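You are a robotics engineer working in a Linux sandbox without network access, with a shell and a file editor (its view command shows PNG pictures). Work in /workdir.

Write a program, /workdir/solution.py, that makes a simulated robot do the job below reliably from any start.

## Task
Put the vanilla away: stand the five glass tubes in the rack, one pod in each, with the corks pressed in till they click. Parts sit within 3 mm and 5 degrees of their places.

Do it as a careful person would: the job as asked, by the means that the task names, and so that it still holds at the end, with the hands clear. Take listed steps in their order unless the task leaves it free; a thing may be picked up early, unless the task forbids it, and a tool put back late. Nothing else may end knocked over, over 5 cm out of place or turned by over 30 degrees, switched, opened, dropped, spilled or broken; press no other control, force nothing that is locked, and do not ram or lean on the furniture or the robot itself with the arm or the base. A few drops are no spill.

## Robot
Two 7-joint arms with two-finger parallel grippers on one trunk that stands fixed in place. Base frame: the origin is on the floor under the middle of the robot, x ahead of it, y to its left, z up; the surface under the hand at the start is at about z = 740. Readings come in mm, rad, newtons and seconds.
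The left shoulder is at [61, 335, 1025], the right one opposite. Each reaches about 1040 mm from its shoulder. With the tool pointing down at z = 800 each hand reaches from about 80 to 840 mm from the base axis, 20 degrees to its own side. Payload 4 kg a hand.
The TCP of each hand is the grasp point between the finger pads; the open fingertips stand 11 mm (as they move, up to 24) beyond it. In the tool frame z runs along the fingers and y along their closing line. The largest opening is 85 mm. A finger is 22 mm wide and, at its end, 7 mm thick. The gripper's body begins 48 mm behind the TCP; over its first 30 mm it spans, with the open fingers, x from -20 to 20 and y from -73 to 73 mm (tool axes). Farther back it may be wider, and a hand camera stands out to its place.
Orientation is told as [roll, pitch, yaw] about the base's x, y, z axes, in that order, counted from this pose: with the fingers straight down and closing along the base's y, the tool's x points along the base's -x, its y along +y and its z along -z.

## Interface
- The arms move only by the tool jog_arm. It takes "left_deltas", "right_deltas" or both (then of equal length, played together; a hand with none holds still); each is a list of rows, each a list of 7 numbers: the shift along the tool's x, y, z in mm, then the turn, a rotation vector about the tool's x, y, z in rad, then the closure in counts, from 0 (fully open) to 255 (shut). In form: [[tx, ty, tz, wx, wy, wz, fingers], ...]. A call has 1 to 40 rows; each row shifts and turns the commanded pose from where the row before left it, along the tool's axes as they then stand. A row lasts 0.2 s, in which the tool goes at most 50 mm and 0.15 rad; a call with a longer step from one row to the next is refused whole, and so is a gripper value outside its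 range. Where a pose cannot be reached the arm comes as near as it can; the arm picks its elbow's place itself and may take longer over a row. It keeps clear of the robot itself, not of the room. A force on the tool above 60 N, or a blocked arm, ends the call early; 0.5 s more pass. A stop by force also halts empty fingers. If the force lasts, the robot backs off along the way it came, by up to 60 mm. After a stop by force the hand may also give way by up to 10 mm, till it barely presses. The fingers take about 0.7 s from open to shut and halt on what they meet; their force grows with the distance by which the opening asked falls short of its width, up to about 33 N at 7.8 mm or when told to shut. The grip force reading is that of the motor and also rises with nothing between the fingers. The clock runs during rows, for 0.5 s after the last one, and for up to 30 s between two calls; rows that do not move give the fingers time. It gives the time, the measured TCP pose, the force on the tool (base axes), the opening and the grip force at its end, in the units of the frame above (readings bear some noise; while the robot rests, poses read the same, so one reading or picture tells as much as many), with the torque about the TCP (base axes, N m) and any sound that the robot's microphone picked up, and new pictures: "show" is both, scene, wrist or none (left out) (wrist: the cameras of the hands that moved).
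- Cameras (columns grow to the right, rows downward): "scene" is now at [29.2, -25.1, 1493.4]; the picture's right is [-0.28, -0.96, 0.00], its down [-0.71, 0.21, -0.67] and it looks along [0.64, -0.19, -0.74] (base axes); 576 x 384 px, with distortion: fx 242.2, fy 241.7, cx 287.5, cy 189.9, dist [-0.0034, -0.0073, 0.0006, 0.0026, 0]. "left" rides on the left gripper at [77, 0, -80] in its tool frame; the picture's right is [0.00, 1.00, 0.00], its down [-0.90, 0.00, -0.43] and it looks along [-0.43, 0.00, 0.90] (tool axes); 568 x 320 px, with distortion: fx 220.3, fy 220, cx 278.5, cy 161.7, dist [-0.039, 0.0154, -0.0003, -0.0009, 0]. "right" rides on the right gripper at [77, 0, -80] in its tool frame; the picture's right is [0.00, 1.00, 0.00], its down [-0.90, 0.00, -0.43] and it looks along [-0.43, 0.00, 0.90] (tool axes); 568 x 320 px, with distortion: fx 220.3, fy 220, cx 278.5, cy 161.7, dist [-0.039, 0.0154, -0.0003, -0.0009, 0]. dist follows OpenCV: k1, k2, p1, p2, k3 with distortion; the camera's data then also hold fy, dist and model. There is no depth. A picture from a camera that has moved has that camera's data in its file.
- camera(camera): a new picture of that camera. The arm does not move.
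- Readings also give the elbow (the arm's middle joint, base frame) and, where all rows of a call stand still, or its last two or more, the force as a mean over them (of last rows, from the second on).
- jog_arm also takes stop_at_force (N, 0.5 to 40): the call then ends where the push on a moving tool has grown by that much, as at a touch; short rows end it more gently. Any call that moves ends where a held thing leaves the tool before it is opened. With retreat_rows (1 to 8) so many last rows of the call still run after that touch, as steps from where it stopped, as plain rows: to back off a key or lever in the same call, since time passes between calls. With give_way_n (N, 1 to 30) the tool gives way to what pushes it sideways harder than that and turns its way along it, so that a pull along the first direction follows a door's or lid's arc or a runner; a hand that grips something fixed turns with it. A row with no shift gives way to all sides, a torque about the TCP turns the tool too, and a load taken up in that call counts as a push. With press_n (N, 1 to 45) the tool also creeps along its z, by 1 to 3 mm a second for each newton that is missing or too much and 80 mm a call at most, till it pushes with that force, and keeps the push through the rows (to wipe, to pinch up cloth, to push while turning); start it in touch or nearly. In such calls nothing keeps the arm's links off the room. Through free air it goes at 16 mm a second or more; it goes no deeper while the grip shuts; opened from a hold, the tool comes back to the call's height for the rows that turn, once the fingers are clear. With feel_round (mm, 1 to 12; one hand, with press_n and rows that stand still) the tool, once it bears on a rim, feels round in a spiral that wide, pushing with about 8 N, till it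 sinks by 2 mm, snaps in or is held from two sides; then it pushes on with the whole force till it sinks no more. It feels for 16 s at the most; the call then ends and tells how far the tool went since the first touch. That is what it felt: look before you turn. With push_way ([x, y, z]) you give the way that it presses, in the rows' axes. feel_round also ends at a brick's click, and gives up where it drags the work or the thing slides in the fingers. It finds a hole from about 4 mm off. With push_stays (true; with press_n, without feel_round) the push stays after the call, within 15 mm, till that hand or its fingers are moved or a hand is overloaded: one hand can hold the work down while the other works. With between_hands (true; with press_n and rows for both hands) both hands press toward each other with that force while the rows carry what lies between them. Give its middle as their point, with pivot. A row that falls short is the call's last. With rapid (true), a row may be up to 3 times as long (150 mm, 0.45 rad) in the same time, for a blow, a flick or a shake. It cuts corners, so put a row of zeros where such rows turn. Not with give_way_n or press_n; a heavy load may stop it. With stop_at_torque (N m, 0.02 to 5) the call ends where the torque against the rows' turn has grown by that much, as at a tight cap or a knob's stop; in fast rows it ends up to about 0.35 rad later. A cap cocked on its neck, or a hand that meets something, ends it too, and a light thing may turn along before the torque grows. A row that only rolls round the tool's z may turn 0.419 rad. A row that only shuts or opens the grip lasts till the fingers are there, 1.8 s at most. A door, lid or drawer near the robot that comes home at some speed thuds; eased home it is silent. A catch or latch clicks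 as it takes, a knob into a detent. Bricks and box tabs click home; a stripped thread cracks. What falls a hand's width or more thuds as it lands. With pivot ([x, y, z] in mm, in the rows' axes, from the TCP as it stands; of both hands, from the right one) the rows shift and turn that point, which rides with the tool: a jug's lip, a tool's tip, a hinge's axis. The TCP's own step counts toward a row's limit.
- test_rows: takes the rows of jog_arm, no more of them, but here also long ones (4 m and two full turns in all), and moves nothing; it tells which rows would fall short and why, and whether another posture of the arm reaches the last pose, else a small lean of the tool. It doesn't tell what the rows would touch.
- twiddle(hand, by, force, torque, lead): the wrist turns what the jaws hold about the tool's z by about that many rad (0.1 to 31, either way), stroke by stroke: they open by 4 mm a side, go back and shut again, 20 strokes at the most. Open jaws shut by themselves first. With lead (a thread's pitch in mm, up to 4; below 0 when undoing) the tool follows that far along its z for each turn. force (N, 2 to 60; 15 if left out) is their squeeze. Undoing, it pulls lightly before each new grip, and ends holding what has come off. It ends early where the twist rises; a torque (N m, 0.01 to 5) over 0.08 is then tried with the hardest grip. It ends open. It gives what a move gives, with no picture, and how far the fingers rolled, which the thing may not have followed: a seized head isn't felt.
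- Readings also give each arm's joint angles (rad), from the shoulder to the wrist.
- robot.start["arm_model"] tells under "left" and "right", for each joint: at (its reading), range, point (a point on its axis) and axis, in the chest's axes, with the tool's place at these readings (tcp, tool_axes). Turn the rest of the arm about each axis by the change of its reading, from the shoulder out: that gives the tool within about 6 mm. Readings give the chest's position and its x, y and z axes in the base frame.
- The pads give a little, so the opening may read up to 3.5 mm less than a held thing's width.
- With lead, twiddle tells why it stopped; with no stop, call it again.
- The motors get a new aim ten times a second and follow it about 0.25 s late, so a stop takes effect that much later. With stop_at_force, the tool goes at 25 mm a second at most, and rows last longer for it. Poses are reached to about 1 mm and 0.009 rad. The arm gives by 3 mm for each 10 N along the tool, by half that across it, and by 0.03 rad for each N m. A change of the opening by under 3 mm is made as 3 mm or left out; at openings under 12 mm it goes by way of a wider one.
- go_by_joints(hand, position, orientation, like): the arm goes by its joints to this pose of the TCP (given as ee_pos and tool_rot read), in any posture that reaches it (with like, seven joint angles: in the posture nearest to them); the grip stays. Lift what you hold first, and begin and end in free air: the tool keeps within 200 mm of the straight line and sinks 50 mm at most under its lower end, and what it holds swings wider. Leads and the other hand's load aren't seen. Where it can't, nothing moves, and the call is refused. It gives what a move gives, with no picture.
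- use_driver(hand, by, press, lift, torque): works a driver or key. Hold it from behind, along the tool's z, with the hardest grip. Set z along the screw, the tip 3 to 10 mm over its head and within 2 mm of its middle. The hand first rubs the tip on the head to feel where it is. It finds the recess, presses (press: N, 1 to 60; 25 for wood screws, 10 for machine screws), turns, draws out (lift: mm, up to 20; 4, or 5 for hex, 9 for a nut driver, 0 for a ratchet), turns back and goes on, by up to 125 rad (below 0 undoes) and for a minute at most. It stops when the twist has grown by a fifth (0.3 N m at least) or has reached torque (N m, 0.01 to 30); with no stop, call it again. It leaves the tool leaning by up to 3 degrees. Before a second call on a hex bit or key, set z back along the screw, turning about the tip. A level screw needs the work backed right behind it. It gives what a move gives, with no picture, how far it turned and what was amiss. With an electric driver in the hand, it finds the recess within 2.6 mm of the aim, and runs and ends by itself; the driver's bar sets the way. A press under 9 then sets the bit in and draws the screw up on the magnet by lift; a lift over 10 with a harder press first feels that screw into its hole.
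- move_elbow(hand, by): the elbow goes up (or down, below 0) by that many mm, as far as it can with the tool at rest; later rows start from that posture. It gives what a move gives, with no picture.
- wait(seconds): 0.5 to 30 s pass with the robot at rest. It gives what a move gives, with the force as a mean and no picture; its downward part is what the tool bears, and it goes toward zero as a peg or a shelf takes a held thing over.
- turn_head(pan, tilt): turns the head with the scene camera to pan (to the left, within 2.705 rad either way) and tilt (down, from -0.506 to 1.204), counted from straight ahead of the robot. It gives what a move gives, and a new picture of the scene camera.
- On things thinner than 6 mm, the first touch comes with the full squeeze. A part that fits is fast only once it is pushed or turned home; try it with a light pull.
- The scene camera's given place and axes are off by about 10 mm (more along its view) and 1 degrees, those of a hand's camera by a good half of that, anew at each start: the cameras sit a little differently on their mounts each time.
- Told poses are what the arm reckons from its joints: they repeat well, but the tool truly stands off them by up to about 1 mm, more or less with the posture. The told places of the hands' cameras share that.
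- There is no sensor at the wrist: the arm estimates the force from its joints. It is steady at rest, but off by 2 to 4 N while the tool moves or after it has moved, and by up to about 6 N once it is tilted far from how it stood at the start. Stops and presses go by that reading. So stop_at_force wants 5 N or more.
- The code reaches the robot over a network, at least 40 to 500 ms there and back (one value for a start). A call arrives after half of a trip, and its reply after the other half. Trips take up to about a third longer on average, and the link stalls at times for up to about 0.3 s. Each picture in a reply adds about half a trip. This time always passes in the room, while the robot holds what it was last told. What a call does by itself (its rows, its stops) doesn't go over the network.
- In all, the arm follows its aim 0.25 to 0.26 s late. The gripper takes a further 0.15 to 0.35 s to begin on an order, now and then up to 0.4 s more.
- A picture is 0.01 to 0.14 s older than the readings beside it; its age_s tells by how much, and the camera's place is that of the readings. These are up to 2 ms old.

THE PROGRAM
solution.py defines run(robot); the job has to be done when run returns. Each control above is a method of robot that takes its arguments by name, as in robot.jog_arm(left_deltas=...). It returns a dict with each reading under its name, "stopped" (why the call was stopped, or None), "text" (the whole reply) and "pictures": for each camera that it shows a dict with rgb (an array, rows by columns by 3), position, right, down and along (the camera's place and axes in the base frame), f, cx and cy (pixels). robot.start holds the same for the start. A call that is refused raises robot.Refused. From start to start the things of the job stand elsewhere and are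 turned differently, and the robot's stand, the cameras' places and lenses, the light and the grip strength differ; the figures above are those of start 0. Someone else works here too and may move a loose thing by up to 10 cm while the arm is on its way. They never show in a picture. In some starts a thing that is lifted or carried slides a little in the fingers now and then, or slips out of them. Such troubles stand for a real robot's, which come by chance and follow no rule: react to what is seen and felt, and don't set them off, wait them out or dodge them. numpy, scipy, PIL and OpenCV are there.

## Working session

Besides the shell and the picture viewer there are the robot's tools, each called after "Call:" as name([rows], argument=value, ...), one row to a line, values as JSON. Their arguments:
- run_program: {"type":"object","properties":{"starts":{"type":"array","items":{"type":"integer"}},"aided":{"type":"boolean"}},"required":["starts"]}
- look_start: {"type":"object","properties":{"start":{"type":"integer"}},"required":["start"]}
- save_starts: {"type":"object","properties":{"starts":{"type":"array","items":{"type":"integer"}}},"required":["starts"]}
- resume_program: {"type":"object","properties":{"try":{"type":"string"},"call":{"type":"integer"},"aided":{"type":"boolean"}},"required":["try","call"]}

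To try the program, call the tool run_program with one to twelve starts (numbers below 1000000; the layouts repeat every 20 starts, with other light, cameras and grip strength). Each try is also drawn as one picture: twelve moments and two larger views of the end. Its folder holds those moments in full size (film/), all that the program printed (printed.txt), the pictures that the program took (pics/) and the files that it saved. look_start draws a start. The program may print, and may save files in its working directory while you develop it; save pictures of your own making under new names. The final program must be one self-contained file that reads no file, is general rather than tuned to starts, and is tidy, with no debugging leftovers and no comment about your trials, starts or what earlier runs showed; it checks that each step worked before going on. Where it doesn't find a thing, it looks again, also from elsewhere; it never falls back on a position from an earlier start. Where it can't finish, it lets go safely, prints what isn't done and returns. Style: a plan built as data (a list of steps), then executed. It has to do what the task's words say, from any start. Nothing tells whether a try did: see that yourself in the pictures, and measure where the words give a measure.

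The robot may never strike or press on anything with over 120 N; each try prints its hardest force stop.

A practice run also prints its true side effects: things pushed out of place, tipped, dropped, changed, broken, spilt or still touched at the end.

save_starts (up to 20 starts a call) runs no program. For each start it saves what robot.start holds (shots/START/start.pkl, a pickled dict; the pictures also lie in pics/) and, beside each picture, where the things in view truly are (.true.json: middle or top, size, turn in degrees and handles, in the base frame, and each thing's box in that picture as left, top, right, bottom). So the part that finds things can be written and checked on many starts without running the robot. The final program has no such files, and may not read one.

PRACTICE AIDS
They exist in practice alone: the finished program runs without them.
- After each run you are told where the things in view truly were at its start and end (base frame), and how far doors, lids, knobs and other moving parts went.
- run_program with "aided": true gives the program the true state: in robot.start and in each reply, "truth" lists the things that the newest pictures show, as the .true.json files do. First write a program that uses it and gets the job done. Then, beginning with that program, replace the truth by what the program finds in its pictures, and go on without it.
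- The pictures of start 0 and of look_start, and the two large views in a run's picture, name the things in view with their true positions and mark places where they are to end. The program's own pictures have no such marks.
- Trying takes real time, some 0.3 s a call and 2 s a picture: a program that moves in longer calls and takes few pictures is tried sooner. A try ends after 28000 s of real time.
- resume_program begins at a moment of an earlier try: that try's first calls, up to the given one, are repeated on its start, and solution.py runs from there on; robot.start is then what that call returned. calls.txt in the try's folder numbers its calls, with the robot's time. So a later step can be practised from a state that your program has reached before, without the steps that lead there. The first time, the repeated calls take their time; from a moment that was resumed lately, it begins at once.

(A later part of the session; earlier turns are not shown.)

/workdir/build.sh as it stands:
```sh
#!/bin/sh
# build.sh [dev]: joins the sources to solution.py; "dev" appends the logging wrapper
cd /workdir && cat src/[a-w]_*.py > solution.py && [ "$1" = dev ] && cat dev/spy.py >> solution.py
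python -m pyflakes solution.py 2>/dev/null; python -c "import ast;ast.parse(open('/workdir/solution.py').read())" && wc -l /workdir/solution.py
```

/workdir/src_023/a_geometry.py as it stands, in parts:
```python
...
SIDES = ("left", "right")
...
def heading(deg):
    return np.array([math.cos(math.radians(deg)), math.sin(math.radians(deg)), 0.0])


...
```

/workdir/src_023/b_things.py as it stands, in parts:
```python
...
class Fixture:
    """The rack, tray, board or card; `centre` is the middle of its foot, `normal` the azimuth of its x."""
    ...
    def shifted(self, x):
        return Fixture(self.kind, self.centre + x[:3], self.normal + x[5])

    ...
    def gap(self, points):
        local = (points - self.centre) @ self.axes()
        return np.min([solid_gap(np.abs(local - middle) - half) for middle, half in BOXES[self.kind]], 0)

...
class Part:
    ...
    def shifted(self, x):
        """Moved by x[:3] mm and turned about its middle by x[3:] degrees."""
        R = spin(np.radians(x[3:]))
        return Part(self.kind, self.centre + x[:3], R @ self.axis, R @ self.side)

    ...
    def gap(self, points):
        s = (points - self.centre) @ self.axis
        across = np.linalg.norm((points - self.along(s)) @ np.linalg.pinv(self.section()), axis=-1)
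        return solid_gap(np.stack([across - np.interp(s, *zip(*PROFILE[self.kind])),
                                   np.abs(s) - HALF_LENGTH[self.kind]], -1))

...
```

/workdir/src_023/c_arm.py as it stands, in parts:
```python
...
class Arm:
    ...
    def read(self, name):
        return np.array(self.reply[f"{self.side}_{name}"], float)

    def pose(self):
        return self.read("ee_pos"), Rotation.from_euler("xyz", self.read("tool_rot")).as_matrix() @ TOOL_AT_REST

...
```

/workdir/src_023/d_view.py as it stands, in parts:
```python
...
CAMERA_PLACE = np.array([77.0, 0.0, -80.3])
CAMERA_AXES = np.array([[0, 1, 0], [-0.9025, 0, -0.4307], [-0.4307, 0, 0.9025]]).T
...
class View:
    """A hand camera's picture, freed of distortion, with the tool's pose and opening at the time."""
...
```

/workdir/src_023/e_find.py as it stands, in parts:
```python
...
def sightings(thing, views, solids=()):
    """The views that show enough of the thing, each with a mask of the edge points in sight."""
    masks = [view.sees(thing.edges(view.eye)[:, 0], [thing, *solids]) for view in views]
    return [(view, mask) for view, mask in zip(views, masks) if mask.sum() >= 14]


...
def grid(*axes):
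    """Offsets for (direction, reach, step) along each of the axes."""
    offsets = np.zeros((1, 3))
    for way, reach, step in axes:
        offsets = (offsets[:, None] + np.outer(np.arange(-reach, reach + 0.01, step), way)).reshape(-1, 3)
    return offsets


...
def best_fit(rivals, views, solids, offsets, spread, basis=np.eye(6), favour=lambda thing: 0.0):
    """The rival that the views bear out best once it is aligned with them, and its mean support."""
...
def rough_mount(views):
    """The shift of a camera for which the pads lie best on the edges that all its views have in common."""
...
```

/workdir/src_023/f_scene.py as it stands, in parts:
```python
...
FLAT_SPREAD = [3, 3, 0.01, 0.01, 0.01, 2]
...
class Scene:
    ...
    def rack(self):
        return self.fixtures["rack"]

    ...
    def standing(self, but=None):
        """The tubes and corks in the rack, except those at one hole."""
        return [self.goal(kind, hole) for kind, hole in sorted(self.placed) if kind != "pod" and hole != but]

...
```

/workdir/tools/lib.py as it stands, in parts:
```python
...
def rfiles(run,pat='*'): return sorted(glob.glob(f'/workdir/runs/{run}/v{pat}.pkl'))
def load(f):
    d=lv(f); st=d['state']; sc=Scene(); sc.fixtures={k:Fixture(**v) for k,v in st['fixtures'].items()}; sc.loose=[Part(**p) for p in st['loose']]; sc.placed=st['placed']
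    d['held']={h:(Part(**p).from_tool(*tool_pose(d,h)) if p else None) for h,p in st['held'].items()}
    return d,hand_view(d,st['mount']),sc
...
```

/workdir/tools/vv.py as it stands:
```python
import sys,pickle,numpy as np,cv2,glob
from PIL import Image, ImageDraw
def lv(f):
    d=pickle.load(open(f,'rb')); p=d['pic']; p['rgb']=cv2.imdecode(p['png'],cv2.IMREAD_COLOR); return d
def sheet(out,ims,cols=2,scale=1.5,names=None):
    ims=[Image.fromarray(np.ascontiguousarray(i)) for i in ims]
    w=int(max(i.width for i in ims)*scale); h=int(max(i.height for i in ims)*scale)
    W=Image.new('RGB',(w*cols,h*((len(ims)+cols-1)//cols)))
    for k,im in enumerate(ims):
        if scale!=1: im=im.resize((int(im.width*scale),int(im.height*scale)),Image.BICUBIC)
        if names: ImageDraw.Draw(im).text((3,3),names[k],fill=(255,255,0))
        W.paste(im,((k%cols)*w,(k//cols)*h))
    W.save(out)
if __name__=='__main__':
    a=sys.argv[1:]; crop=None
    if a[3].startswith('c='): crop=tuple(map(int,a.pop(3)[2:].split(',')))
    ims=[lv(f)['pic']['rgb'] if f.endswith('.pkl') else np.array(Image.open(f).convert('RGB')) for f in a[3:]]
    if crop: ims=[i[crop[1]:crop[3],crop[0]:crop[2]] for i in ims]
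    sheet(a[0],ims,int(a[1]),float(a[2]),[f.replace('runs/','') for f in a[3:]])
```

View /workdir/out/s100.png

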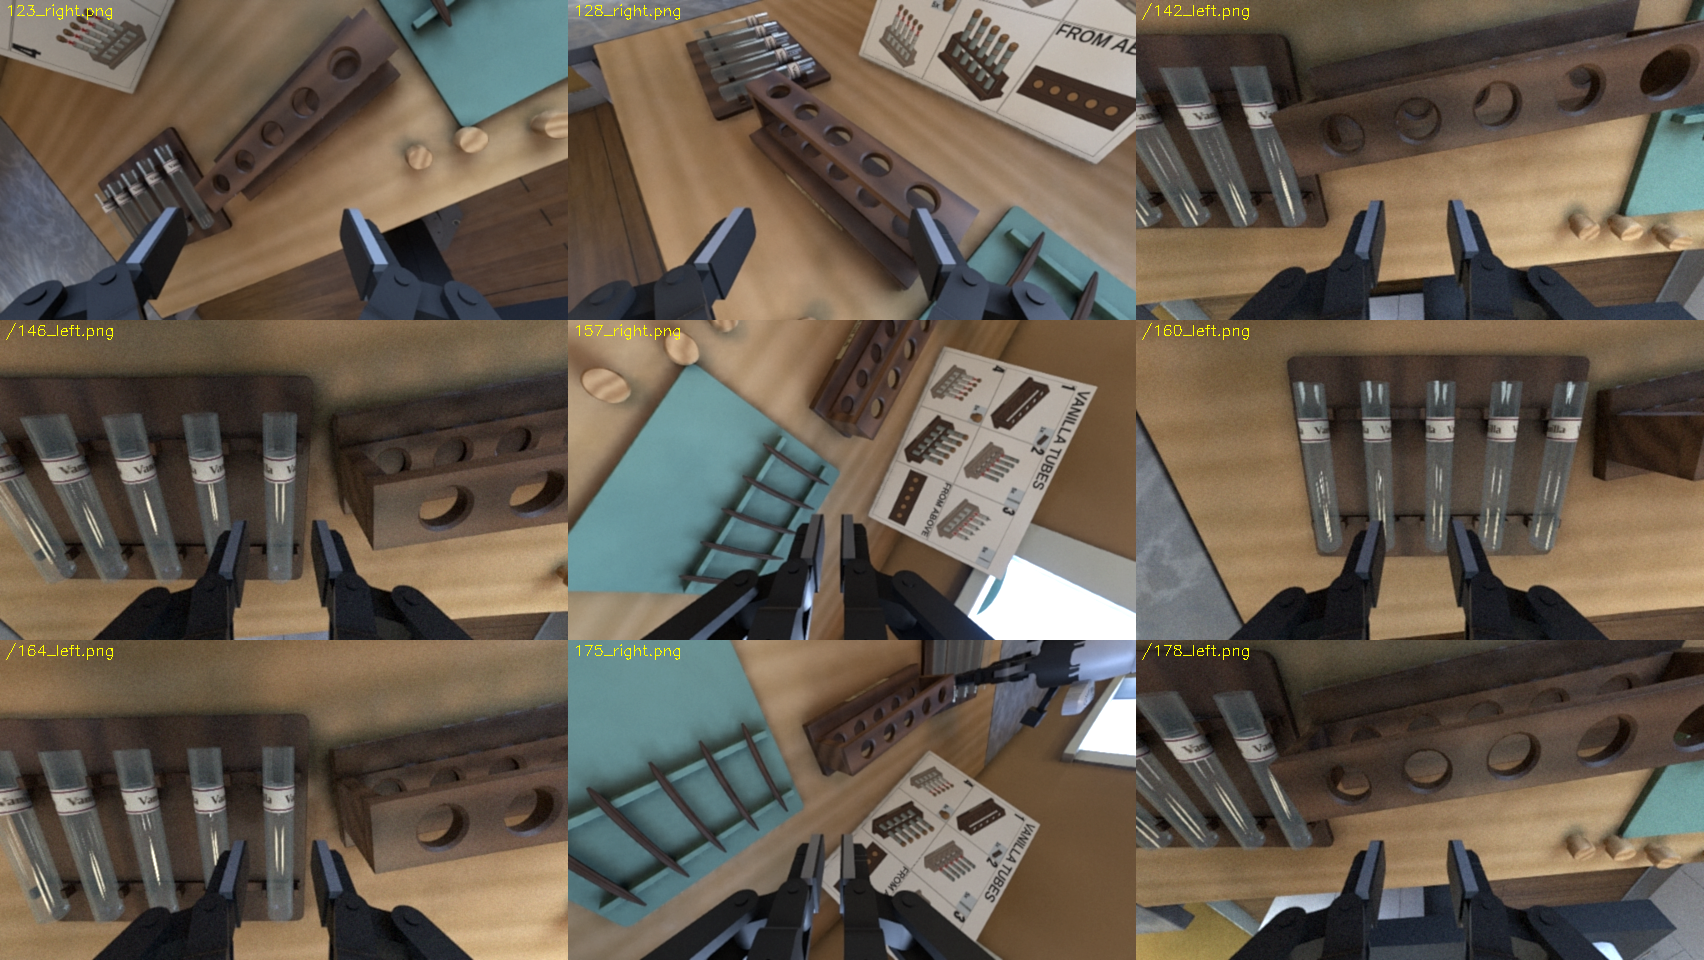

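```bash
cd /workdir && cat > tools/picsheet.py <<'EOF'
import cv2,numpy as np,glob,json,sys
def sheet(run,names,out):
    ims=[]
    for n in names:
        f=glob.glob(f'/workdir/runs/{run}/pics/{n}_*.png')[0]; im=cv2.imread(f); im=np.clip(im*1.3,0,255).astype(np.uint8)
        cv2.putText(im,f[-13:],(5,15),0,.5,(0,255,255)); ims.append(im)
    while len(ims)%3: ims.append(ims[0]*0)
    cv2.imwrite(out,np.vstack([np.hstack(ims[i:i+3]) for i in range(0,len(ims),3)]))
sheet(sys.argv[1],sys.argv[2:],'/workdir/out/sheet.png')
EOF
python tools/picsheet.py 023_start100 182 190 193 196 203 210
cat > /tmp/v33.py <<'EOF'
# rack place in each picture of an unaided run (nominal mount, rough)
exec(open('/workdir/tools/lib.py').read())
run=sys.argv[1]; old=Fixture('rack',np.array([*map(float,sys.argv[2:4]),740]),float(sys.argv[4])); new=Fixture('rack',np.array([*map(float,sys.argv[5:7]),740]),float(sys.argv[7]))
def view(f,m):
    j=json.load(open(f[:-3]+'json')); j['rgb']=cv2.imread(f)[...,::-1].copy(); A=np.array([j['right'],j['down'],j['along']]).T
    U,_,Vt=np.linalg.svd(A); R=U@Vt@np.linalg.inv(CAMERA_AXES); p=np.array(j['position'])-R@CAMERA_PLACE
    return View(j,'left' if 'left' in f else 'right',(p,R),85 if m is None else 35,np.zeros(6) if m is None else m)
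F=[f for f in sorted(glob.glob(f'/workdir/runs/{run}/pics/*t.png')) if '000_' not in f]
M={s:rough_mount([view(f,None) for f in F[:12] if s in f]) for s in SIDES}
for f in F[:int(sys.argv[8])]:
    v=view(f,M['left' if 'left' in f else 'right']); s=f[-13:]+' tcp %s'%v.pose[0].round()
    for r in (old,new):
        g,sup=best_fit([r],[v],[],grid((X,12,1.5),(Y,12,1.5)),FLAT_SPREAD); s+=' | %.2f %s %.1f'%(sup,g.centre[:2].round(),g.normal)
    print(s)
EOF
python /tmp/v33.py 023_start100 603 -55 6 660 -31 3 40; python /tmp/v33.py 023_start104 612 72 -6 541 80 -6 32
```

```text
/013_left.png tcp [416. 330. 980.] | 0.39 [607. -56.] 6.3 | 0.10 [651. -39.] 3.9
/022_left.png tcp [414. 110. 980.] | 0.44 [606. -55.] 6.7 | 0.14 [664. -43.] 3.5
/025_left.png tcp [665. 110. 980.] | 0.31 [605. -57.] 6.6 | 0.08 [648. -43.] 3.5
/029_left.png tcp [665. 330. 980.] | 0.36 [606. -58.] 6.5 | 0.08 [648. -41.] 3.5
/032_left.png tcp [665. 510. 980.] | 0.58 [606. -60.] 6.5 | 0.10 [648. -35.] 2.8
/040_left.png tcp [415. 509. 979.] | 0.61 [609. -59.] 6.4 | 0.08 [649. -18.] 2.5
051_right.png tcp [ 414. -331.  980.] | 0.40 [604. -55.] 5.6 | 0.23 [672. -16.] 2.5
060_right.png tcp [ 414. -110.  980.] | 0.47 [601. -56.] 5.6 | 0.18 [665. -38.] 3.0
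064_right.png tcp [ 664. -110.  980.] | 0.41 [601. -53.] 5.8 | 0.06 [649. -36.] 2.5
067_right.png tcp [ 664. -331.  980.] | 0.44 [603. -52.] 5.7 | 0.12 [669. -45.] 5.8
071_right.png tcp [ 664. -511.  980.] | 0.50 [604. -50.] 5.7 | 0.11 [672. -29.] 4.1
074_right.png tcp [ 414. -511.  980.] | 0.36 [605. -54.] 5.6 | 0.16 [645. -37.] 2.4
/079_left.png tcp [564. -41. 961.] | 0.47 [604. -55.] 6.5 | 0.08 [668. -39.] 3.3
/084_left.png tcp [572. -19. 958.] | 0.39 [604. -56.] 6.7 | 0.11 [652. -43.] 3.6
/088_left.png tcp [558. -37. 958.] | 0.48 [604. -55.] 6.6 | 0.04 [672. -35.] 3.2
/099_left.png tcp [533.  29. 876.] | 0.40 [604. -55.] 6.6 | 0.10 [650. -37.] 4.1
105_right.png tcp [563. -71. 960.] | 0.51 [602. -56.] 5.7 | 0.08 [665. -39.] 3.1
115_right.png tcp [572. -93. 959.] | 0.44 [604. -57.] 5.6 | 0.15 [649. -38.] 4.3
123_right.png tcp [557. -74. 959.] | 0.51 [603. -54.] 5.8 | 0.06 [672. -35.] 3.5
128_right.png tcp [ 533. -141.  876.] | 0.37 [602. -56.] 5.9 | 0.07 [649. -18.] 2.6
/142_left.png tcp [615.  25. 882.] | 0.06 [615. -42.] 5.7 | 0.36 [661. -29.] 3.4
/146_left.png tcp [652. 156. 850.] | 0.14 [614. -60.] 5.7 | 0.30 [662. -30.] 3.6
157_right.png tcp [ 554. -284.  972.] | 0.17 [619. -40.] 3.7 | 0.40 [663. -33.] 2.8
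/160_left.png tcp [634. 294. 881.] | 0.04 [591. -53.] 5.8 | 0.38 [663. -33.] 3.3
/164_left.png tcp [650. 156. 850.] | 0.26 [611. -60.] 3.6 | 0.32 [661. -32.] 3.1
175_right.png tcp [ 629. -296.  972.] | 0.08 [616. -43.] 4.9 | 0.36 [664. -33.] 2.7
/178_left.png tcp [629.  27. 879.] | 0.08 [615. -54.] 5.9 | 0.32 [661. -31.] 3.5
/182_left.png tcp [656. 157. 850.] | 0.17 [606. -67.] 4.0 | 0.32 [661. -32.] 3.7
190_right.png tcp [ 591. -295.  971.] | 0.11 [615. -43.] 5.5 | 0.38 [663. -33.] 2.8
/193_left.png tcp [654. 307. 861.] | 0.05 [592. -58.] 5.9 | 0.34 [664. -33.] 3.9
/196_left.png tcp [653. 157. 849.] | 0.16 [609. -55.] 4.0 | 0.32 [662. -32.] 3.8
/203_left.png tcp [653. 158. 781.] | 0.04 [615. -45.] 5.6 | 0.25 [662. -32.] 3.9
210_right.png tcp [ 591. -295.  971.] | 0.07 [615. -43.] 5.5 | 0.27 [663. -33.] 2.8
/212_left.png tcp [ 606. -140.  956.] | 0.00 [591. -67.] 6.0 | 0.03 [648. -43.] 2.8
/216_left.png tcp [ 391.  349. 1044.] | 0.06 [592. -49.] 4.4 | 0.43 [665. -31.] 3.9
/223_left.png tcp [ 393.  130. 1045.] | 0.04 [614. -51.] 6.7 | 0.42 [663. -30.] 3.8
/226_left.png tcp [ 643.  130. 1045.] | 0.09 [594. -57.] 5.2 | 0.42 [662. -32.] 3.4
/230_left.png tcp [ 644.  350. 1045.] | 0.05 [593. -51.] 6.4 | 0.46 [663. -33.] 3.4
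/233_left.png tcp [ 643.  530. 1045.] | 0.07 [591. -60.] 5.7 | 0.53 [665. -34.] 3.6
/239_left.png tcp [ 393.  530. 1045.] | 0.06 [608. -58.] 6.0 | 0.44 [666. -33.] 3.6
/012_left.png tcp [414. 328. 980.] | 0.46 [612.  70.] -6.4 | 0.07 [536.  92.] -6.5
/021_left.png tcp [414. 109. 980.] | 0.51 [614.  71.] -6.5 | 0.06 [553.  86.] -6.3
/025_left.png tcp [664. 109. 979.] | 0.43 [613.  73.] -6.3 | 0.08 [527.  73.] -6.9
/028_left.png tcp [664. 329. 980.] | 0.49 [612.  74.] -6.3 | 0.08 [530.  66.] -5.8
/031_left.png tcp [664. 509. 980.] | 0.48 [611.  74.] -6.2 | 0.08 [530.  67.] -6.4
/039_left.png tcp [414. 508. 980.] | 0.45 [609.  70.] -6.7 | 0.07 [554.  91.] -5.7
051_right.png tcp [ 414. -330.  980.] | 0.42 [614.  72.] -6.2 | 0.13 [551.  79.] -5.8
060_right.png tcp [ 413. -110.  980.] | 0.40 [613.  71.] -6.5 | 0.08 [545.  75.] -6.3
064_right.png tcp [ 663. -110.  980.] | 0.42 [612.  73.] -6.6 | -0.02 [552.  92.] -6.6
067_right.png tcp [ 663. -330.  980.] | 0.40 [615.  74.] -6.2 | 0.09 [555.  81.] -6.4
070_right.png tcp [ 663. -510.  980.] | 0.00 [600.  60.] -6.0 | 0.00 [529.  68.] -6.0
078_right.png tcp [ 413. -510.  981.] | 0.00 [600.  60.] -6.0 | 0.00 [529.  68.] -6.0
/083_left.png tcp [572.  87. 960.] | 0.53 [613.  71.] -6.4 | 0.12 [537.  81.] -6.2
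/088_left.png tcp [581. 108. 959.] | 0.45 [612.  69.] -6.5 | 0.11 [547.  75.] -6.2
/092_left.png tcp [566.  90. 958.] | 0.56 [612.  72.] -6.3 | 0.17 [547.  91.] -6.2
/097_left.png tcp [542. 156. 876.] | 0.45 [613.  70.] -6.1 | 0.09 [547.  77.] -5.9
112_right.png tcp [572.  58. 961.] | 0.56 [611.  71.] -6.5 | 0.12 [533.  69.] -6.3
116_right.png tcp [580.  35. 959.] | 0.46 [612.  72.] -6.4 | 0.11 [548.  89.] -6.4
120_right.png tcp [565.  54. 959.] | 0.56 [610.  71.] -6.6 | 0.13 [552.  78.] -6.1
130_right.png tcp [541. -12. 877.] | 0.41 [612.  72.] -6.5 | 0.12 [546.  78.] -6.4
/135_left.png tcp [614. 234. 882.] | 0.11 [599.  83.] -6.2 | 0.48 [541.  80.] -6.2
/138_left.png tcp [633. 370. 849.] | 0.08 [602.  73.] -6.2 | 0.33 [540.  80.] -6.2
/146_left.png tcp [633. 370. 780.] | 0.17 [607.  73.] -6.1 | 0.28 [544.  79.] -5.6
154_right.png tcp [ 548. -160.  973.] | 0.03 [600.  77.] -5.4 | 0.44 [543.  82.] -6.4
/156_left.png tcp [594. -13. 957.] | 0.00 [600.  60.] -6.0 | 0.00 [529.  68.] -6.0
/159_left.png tcp [ 393.  349. 1046.] | 0.06 [598.  85.] -6.1 | 0.43 [541.  79.] -6.4
/162_left.png tcp [ 394.  130. 1047.] | 0.06 [599.  75.] -6.0 | 0.46 [543.  79.] -6.2
/185_left.png tcp [ 417.  298. 1045.] | 0.05 [601.  84.] -5.4 | 0.45 [542.  79.] -6.3
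/202_left.png tcp [ 433.  351. 1044.] | 0.04 [599.  73.] -6.6 | 0.46 [541.  80.] -6.4
/210_left.png tcp [ 433.  132. 1045.] | 0.06 [624.  76.] -6.0 | 0.41 [544.  80.] -6.3
/213_left.png tcp [ 683.  132. 1045.] | 0.08 [613.  84.] -5.9 | 0.10 [543.  82.] -6.1
/216_left.png tcp [ 683.  352. 1045.] | 0.12 [608.  81.] -5.8 | 0.40 [543.  86.] -5.7
```

View /workdir/out/sheet.png

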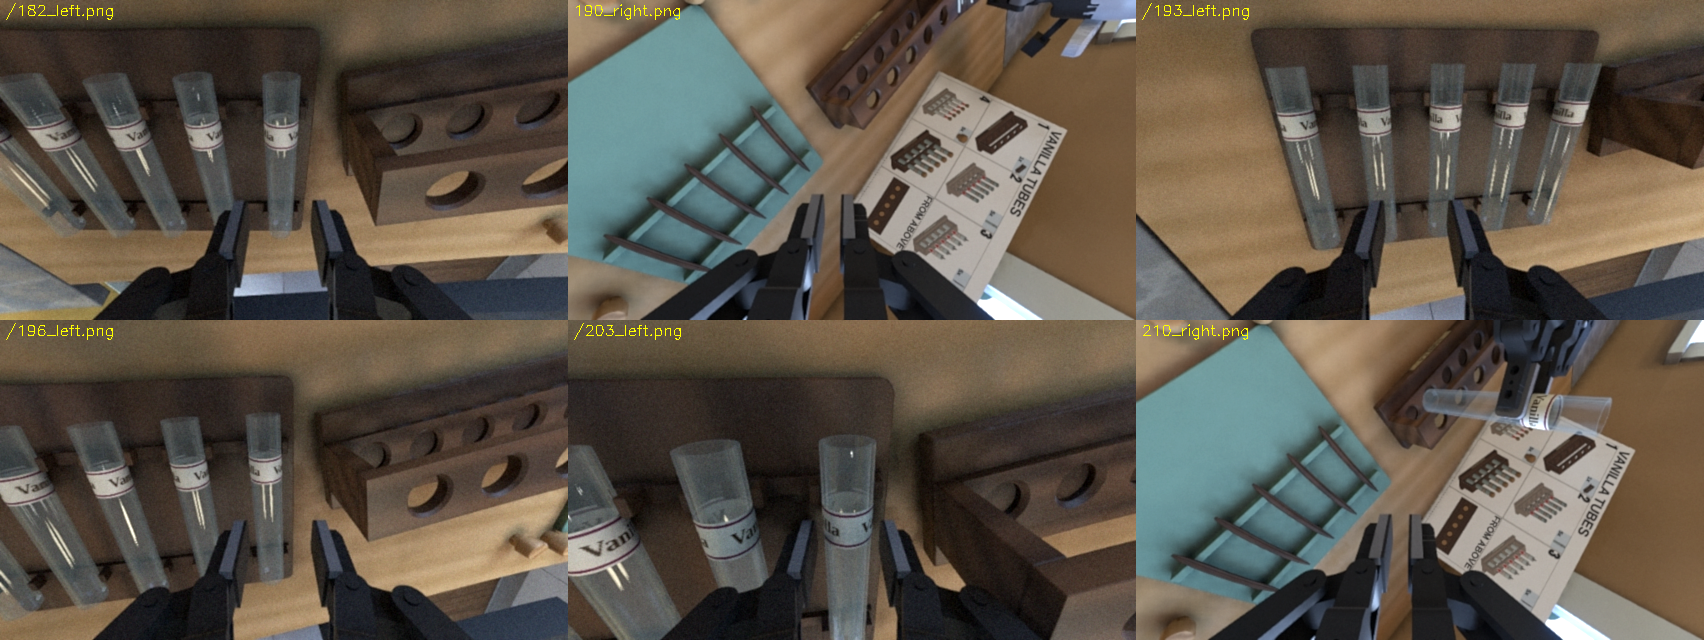

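```bash
cd /workdir && ./build.sh dev; cat > /tmp/v34.py <<'EOF'
exec(open('/workdir/tools/lib.py').read())
rows=[]
for run in sys.argv[1:]:
    R=[]
    for f in rfiles(run,'*_take_*'):
        d,v,sc=load(f)
        t=[t for t in d['truth'] if t['name']=='tube rack']
        if t: R.append(t[0]['centre'][:2])
        solids=sc.standing(); n=sum(m.sum() for _,m in sightings(sc.rack,[v],solids))
        if not n: continue
        def sup(r):
            if not sightings(r,[v],solids): return np.nan
            return best_fit([r],[v],solids,grid((X,3,1.5),(Y,3,1.5)),FLAT_SPREAD)[1]
        rng=np.random.default_rng(len(rows)); neg=sc.rack.shifted(np.r_[heading(rng.uniform(0,360))*rng.uniform(25,100),0,0,rng.uniform(-4,4)])
        rows.append((n,sup(sc.rack),sum(m.sum() for _,m in sightings(neg,[v],solids)),sup(neg),sc.rack.gap(v.pose[0]),len(solids)))
    print(run,np.ptp(R,axis=0))
np.save('/tmp/rk_%s.npy'%sys.argv[1],rows)
EOF
(ls -d runs/015_* | grep -v start74 | sed 's/runs\///' | xargs python /tmp/v34.py > /tmp/o1.txt 2>&1 &  ls -d runs/022_* | sed 's/runs\///' | xargs python /tmp/v34.py > /tmp/o2.txt 2>&1; wait); cat /tmp/o1.txt /tmp/o2.txt | tr '\n' ' '
python - <<'EOF'
import numpy as np,glob
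np.set_printoptions(precision=2,suppress=True,linewidth=200)
R=np.vstack([np.load(f) for f in glob.glob('/tmp/rk_*.npy')])
for lo,hi in ((14,40),(40,80),(80,120),(120,200),(200,1000)):
    s=(R[:,0]>=lo)&(R[:,0]<hi); t=(R[:,2]>=lo)&(R[:,2]<hi)
    print(lo,hi,s.sum(),'pos',np.percentile(R[s,1],[0,1,5,50]),'neg',t.sum(),np.nanpercentile(R[t,3],[50,80,90,95,100]))
s=R[:,4]<170; print(np.percentile(R[s,0],[0,5,25,50]))
EOF
```

```text
1599 /workdir/solution.py
015_start61 [1. 0.] 015_start64 [0. 0.] 015_start65 [0. 0.] 015_start66 [0. 0.] 015_start67 [3. 1.] 015_start71 [0. 0.] 015_start72 [0. 1.] 015_start73 [1. 0.] 015_start77 [0. 0.] 015_start78 [0. 0.] 015_start79 [1. 0.] 022_start80 [0. 0.] 022_start81 [0. 0.] 022_start83 [0. 0.] 022_start84 [0. 0.] 022_start87 [0. 0.] 022_start90 [0. 0.] 022_start92 [0. 0.] 022_start94 [1. 0.] 022_start95 [0. 0.] 022_start97 [0. 0.] 022_start98 [0. 0.] 022_start99 [0. 0.] 14 40 38 pos [0.  0.  0.2 0.5] neg 46 [0.05 0.15 0.26 0.31 0.47]
40 80 150 pos [0.23 0.27 0.32 0.42] neg 146 [0.07 0.15 0.2  0.25 0.4 ]
80 120 105 pos [0.29 0.31 0.34 0.42] neg 96 [0.06 0.17 0.22 0.25 0.33]
120 200 197 pos [0.26 0.32 0.35 0.45] neg 162 [0.07 0.13 0.18 0.2  0.36]
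200 1000 135 pos [0.29 0.32 0.35 0.43] neg 126 [0.06 0.11 0.14 0.22 0.38]
[ 45.   72.9 121.5 164. ]
```

Call:
run_program(starts=[100,104], aided=true)

```text
start 100: the program ran to its end; ended at 997 s after 667 calls; force stops 0; side effects: none; picture: runs/024_start100/film.png
truly, at the start (base frame, mm): tube rack middle [603.0, -55.0, 784.0], turned -84.0 degrees; glass tube middle [656.0, 382.0, 766.0], turned -97.0 degrees; whole vanilla pod middle [652.0, -252.0, 764.0], turned -91.0 degrees; glass tube middle [649.0, 326.0, 766.0], turned -97.0 degrees; whole vanilla pod middle [651.0, -300.0, 764.0], turned -91.0 degrees; glass tube middle [642.0, 271.0, 766.0], turned -97.0 degrees; whole vanilla pod middle [651.0, -348.0, 764.0], turned -91.0 degrees; glass tube middle [634.0, 215.0, 766.0], turned -97.0 degrees; whole vanilla pod middle [651.0, -396.0, 764.0], turned -91.0 degrees; glass tube middle [627.0, 160.0, 766.0], turned -97.0 degrees; whole vanilla pod middle [650.0, -444.0, 764.0], turned -91.0 degrees; cork stopper middle [472.0, -213.0, 753.0], turned -22.0 degrees; cork stopper middle [427.0, -360.0, 753.0], turned 18.0 degrees; cork stopper middle [653.0, -523.0, 753.0], turned 52.0 degrees; cork stopper middle [482.0, -162.0, 753.0], turned -1.0 degrees; cork stopper middle [448.0, -276.0, 753.0], turned 121.0 degrees
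truly, at the end (base frame, mm): tube rack middle [603.0, -55.0, 784.0], turned -84.0 degrees; glass tube middle [603.0, -55.0, 838.0], turned -133.0 degrees; whole vanilla pod middle [604.0, -59.0, 829.0], turned -42.0 degrees; glass tube middle [593.0, 40.0, 838.0], turned -121.0 degrees; whole vanilla pod middle [596.0, 37.0, 829.0], turned -40.0 degrees; glass tube middle [598.0, -7.0, 838.0], turned -128.0 degrees; whole vanilla pod middle [609.0, -107.0, 829.0], turned -44.0 degrees; glass tube middle [608.0, -103.0, 838.0], turned -130.0 degrees; whole vanilla pod middle [617.0, -152.0, 829.0], turned -41.0 degrees; glass tube middle [613.0, -150.0, 838.0], turned -136.0 degrees; whole vanilla pod middle [601.0, -11.0, 829.0], turned -37.0 degrees; cork stopper middle [613.0, -150.0, 920.0], turned 60.0 degrees; cork stopper middle [598.0, -7.0, 920.0], turned 69.0 degrees; cork stopper middle [603.0, -55.0, 920.0], turned 96.0 degrees; cork stopper middle [593.0, 40.0, 920.0], turned 49.0 degrees; cork stopper middle [608.0, -103.0, 920.0], turned 171.0 degrees
   [call 466] set a cork in tube 2: the cork is not where it was seen
All five tubes are filled and corked.
calls 667 time 997.3 cpu 131

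start 104: the program ran to its end; ended at 904 s after 628 calls; force stops 0; side effects: none; picture: runs/024_start104/film.png
truly, at the start (base frame, mm): tube rack middle [612.0, 72.0, 784.0], turned -96.0 degrees; glass tube middle [608.0, 482.0, 766.0], turned -90.0 degrees; whole vanilla pod middle [685.0, -158.0, 764.0], turned -100.0 degrees; glass tube middle [608.0, 426.0, 766.0], turned -90.0 degrees; whole vanilla pod middle [678.0, -206.0, 764.0], turned -100.0 degrees; glass tube middle [608.0, 370.0, 766.0], turned -90.0 degrees; whole vanilla pod middle [670.0, -253.0, 764.0], turned -100.0 degrees; glass tube middle [608.0, 314.0, 766.0], turned -90.0 degrees; whole vanilla pod middle [662.0, -300.0, 764.0], turned -100.0 degrees; glass tube middle [608.0, 258.0, 766.0], turned -90.0 degrees; whole vanilla pod middle [654.0, -348.0, 764.0], turned -100.0 degrees; cork stopper middle [549.0, -300.0, 763.0], turned 115.0 degrees; cork stopper middle [428.0, -399.0, 753.0], turned -173.0 degrees; cork stopper middle [584.0, -389.0, 753.0], turned 153.0 degrees; cork stopper middle [450.0, 14.0, 753.0], turned -85.0 degrees; cork stopper middle [654.0, -104.0, 753.0], turned 4.0 degrees
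truly, at the end (base frame, mm): tube rack middle [612.0, 72.0, 784.0], turned -96.0 degrees; glass tube middle [617.0, 121.0, 838.0], turned -144.0 degrees; whole vanilla pod middle [604.0, -27.0, 829.0], turned -63.0 degrees; glass tube middle [607.0, 25.0, 838.0], turned -139.0 degrees; whole vanilla pod middle [611.0, 68.0, 829.0], turned -54.0 degrees; glass tube middle [602.0, -23.0, 838.0], turned -146.0 degrees; whole vanilla pod middle [607.0, 21.0, 829.0], turned -50.0 degrees; glass tube middle [622.0, 168.0, 838.0], turned -140.0 degrees; whole vanilla pod middle [618.0, 116.0, 829.0], turned -53.0 degrees; glass tube middle [612.0, 73.0, 838.0], turned -122.0 degrees; whole vanilla pod middle [624.0, 163.0, 829.0], turned -51.0 degrees; cork stopper middle [602.0, -23.0, 920.0], turned 155.0 degrees; cork stopper middle [612.0, 73.0, 920.0], turned -130.0 degrees; cork stopper middle [607.0, 25.0, 920.0], turned -78.0 degrees; cork stopper middle [617.0, 121.0, 920.0], turned -136.0 degrees; cork stopper middle [622.0, 168.0, 920.0], turned -63.0 degrees
All five tubes are filled and corked.
calls 628 time 903.9 cpu 106
```

```bash
cd /workdir; ls; cat build.sh; wc -l src/*.py; diff -r src src_023 && echo same
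```

```text
build.sh
dev
out
pics
runs
shots
solution.py
src
src_012
src_022
src_023
src_v1
start0
tools
#!/bin/sh
# build.sh [dev]: joins the sources to solution.py; "dev" appends the logging wrapper
cd /workdir && cat src/[a-w]_*.py > solution.py && [ "$1" = dev ] && cat dev/spy.py >> solution.py
python -m pyflakes solution.py 2>/dev/null; python -c "import ast;ast.parse(open('/workdir/solution.py').read())" && wc -l /workdir/solution.py
   79 src/a_geometry.py
  184 src/b_things.py
  271 src/c_arm.py
  143 src/d_view.py
  185 src/e_find.py
  158 src/f_scene.py
  121 src/g_grasp.py
  378 src/h_job.py
 1519 total
same
```

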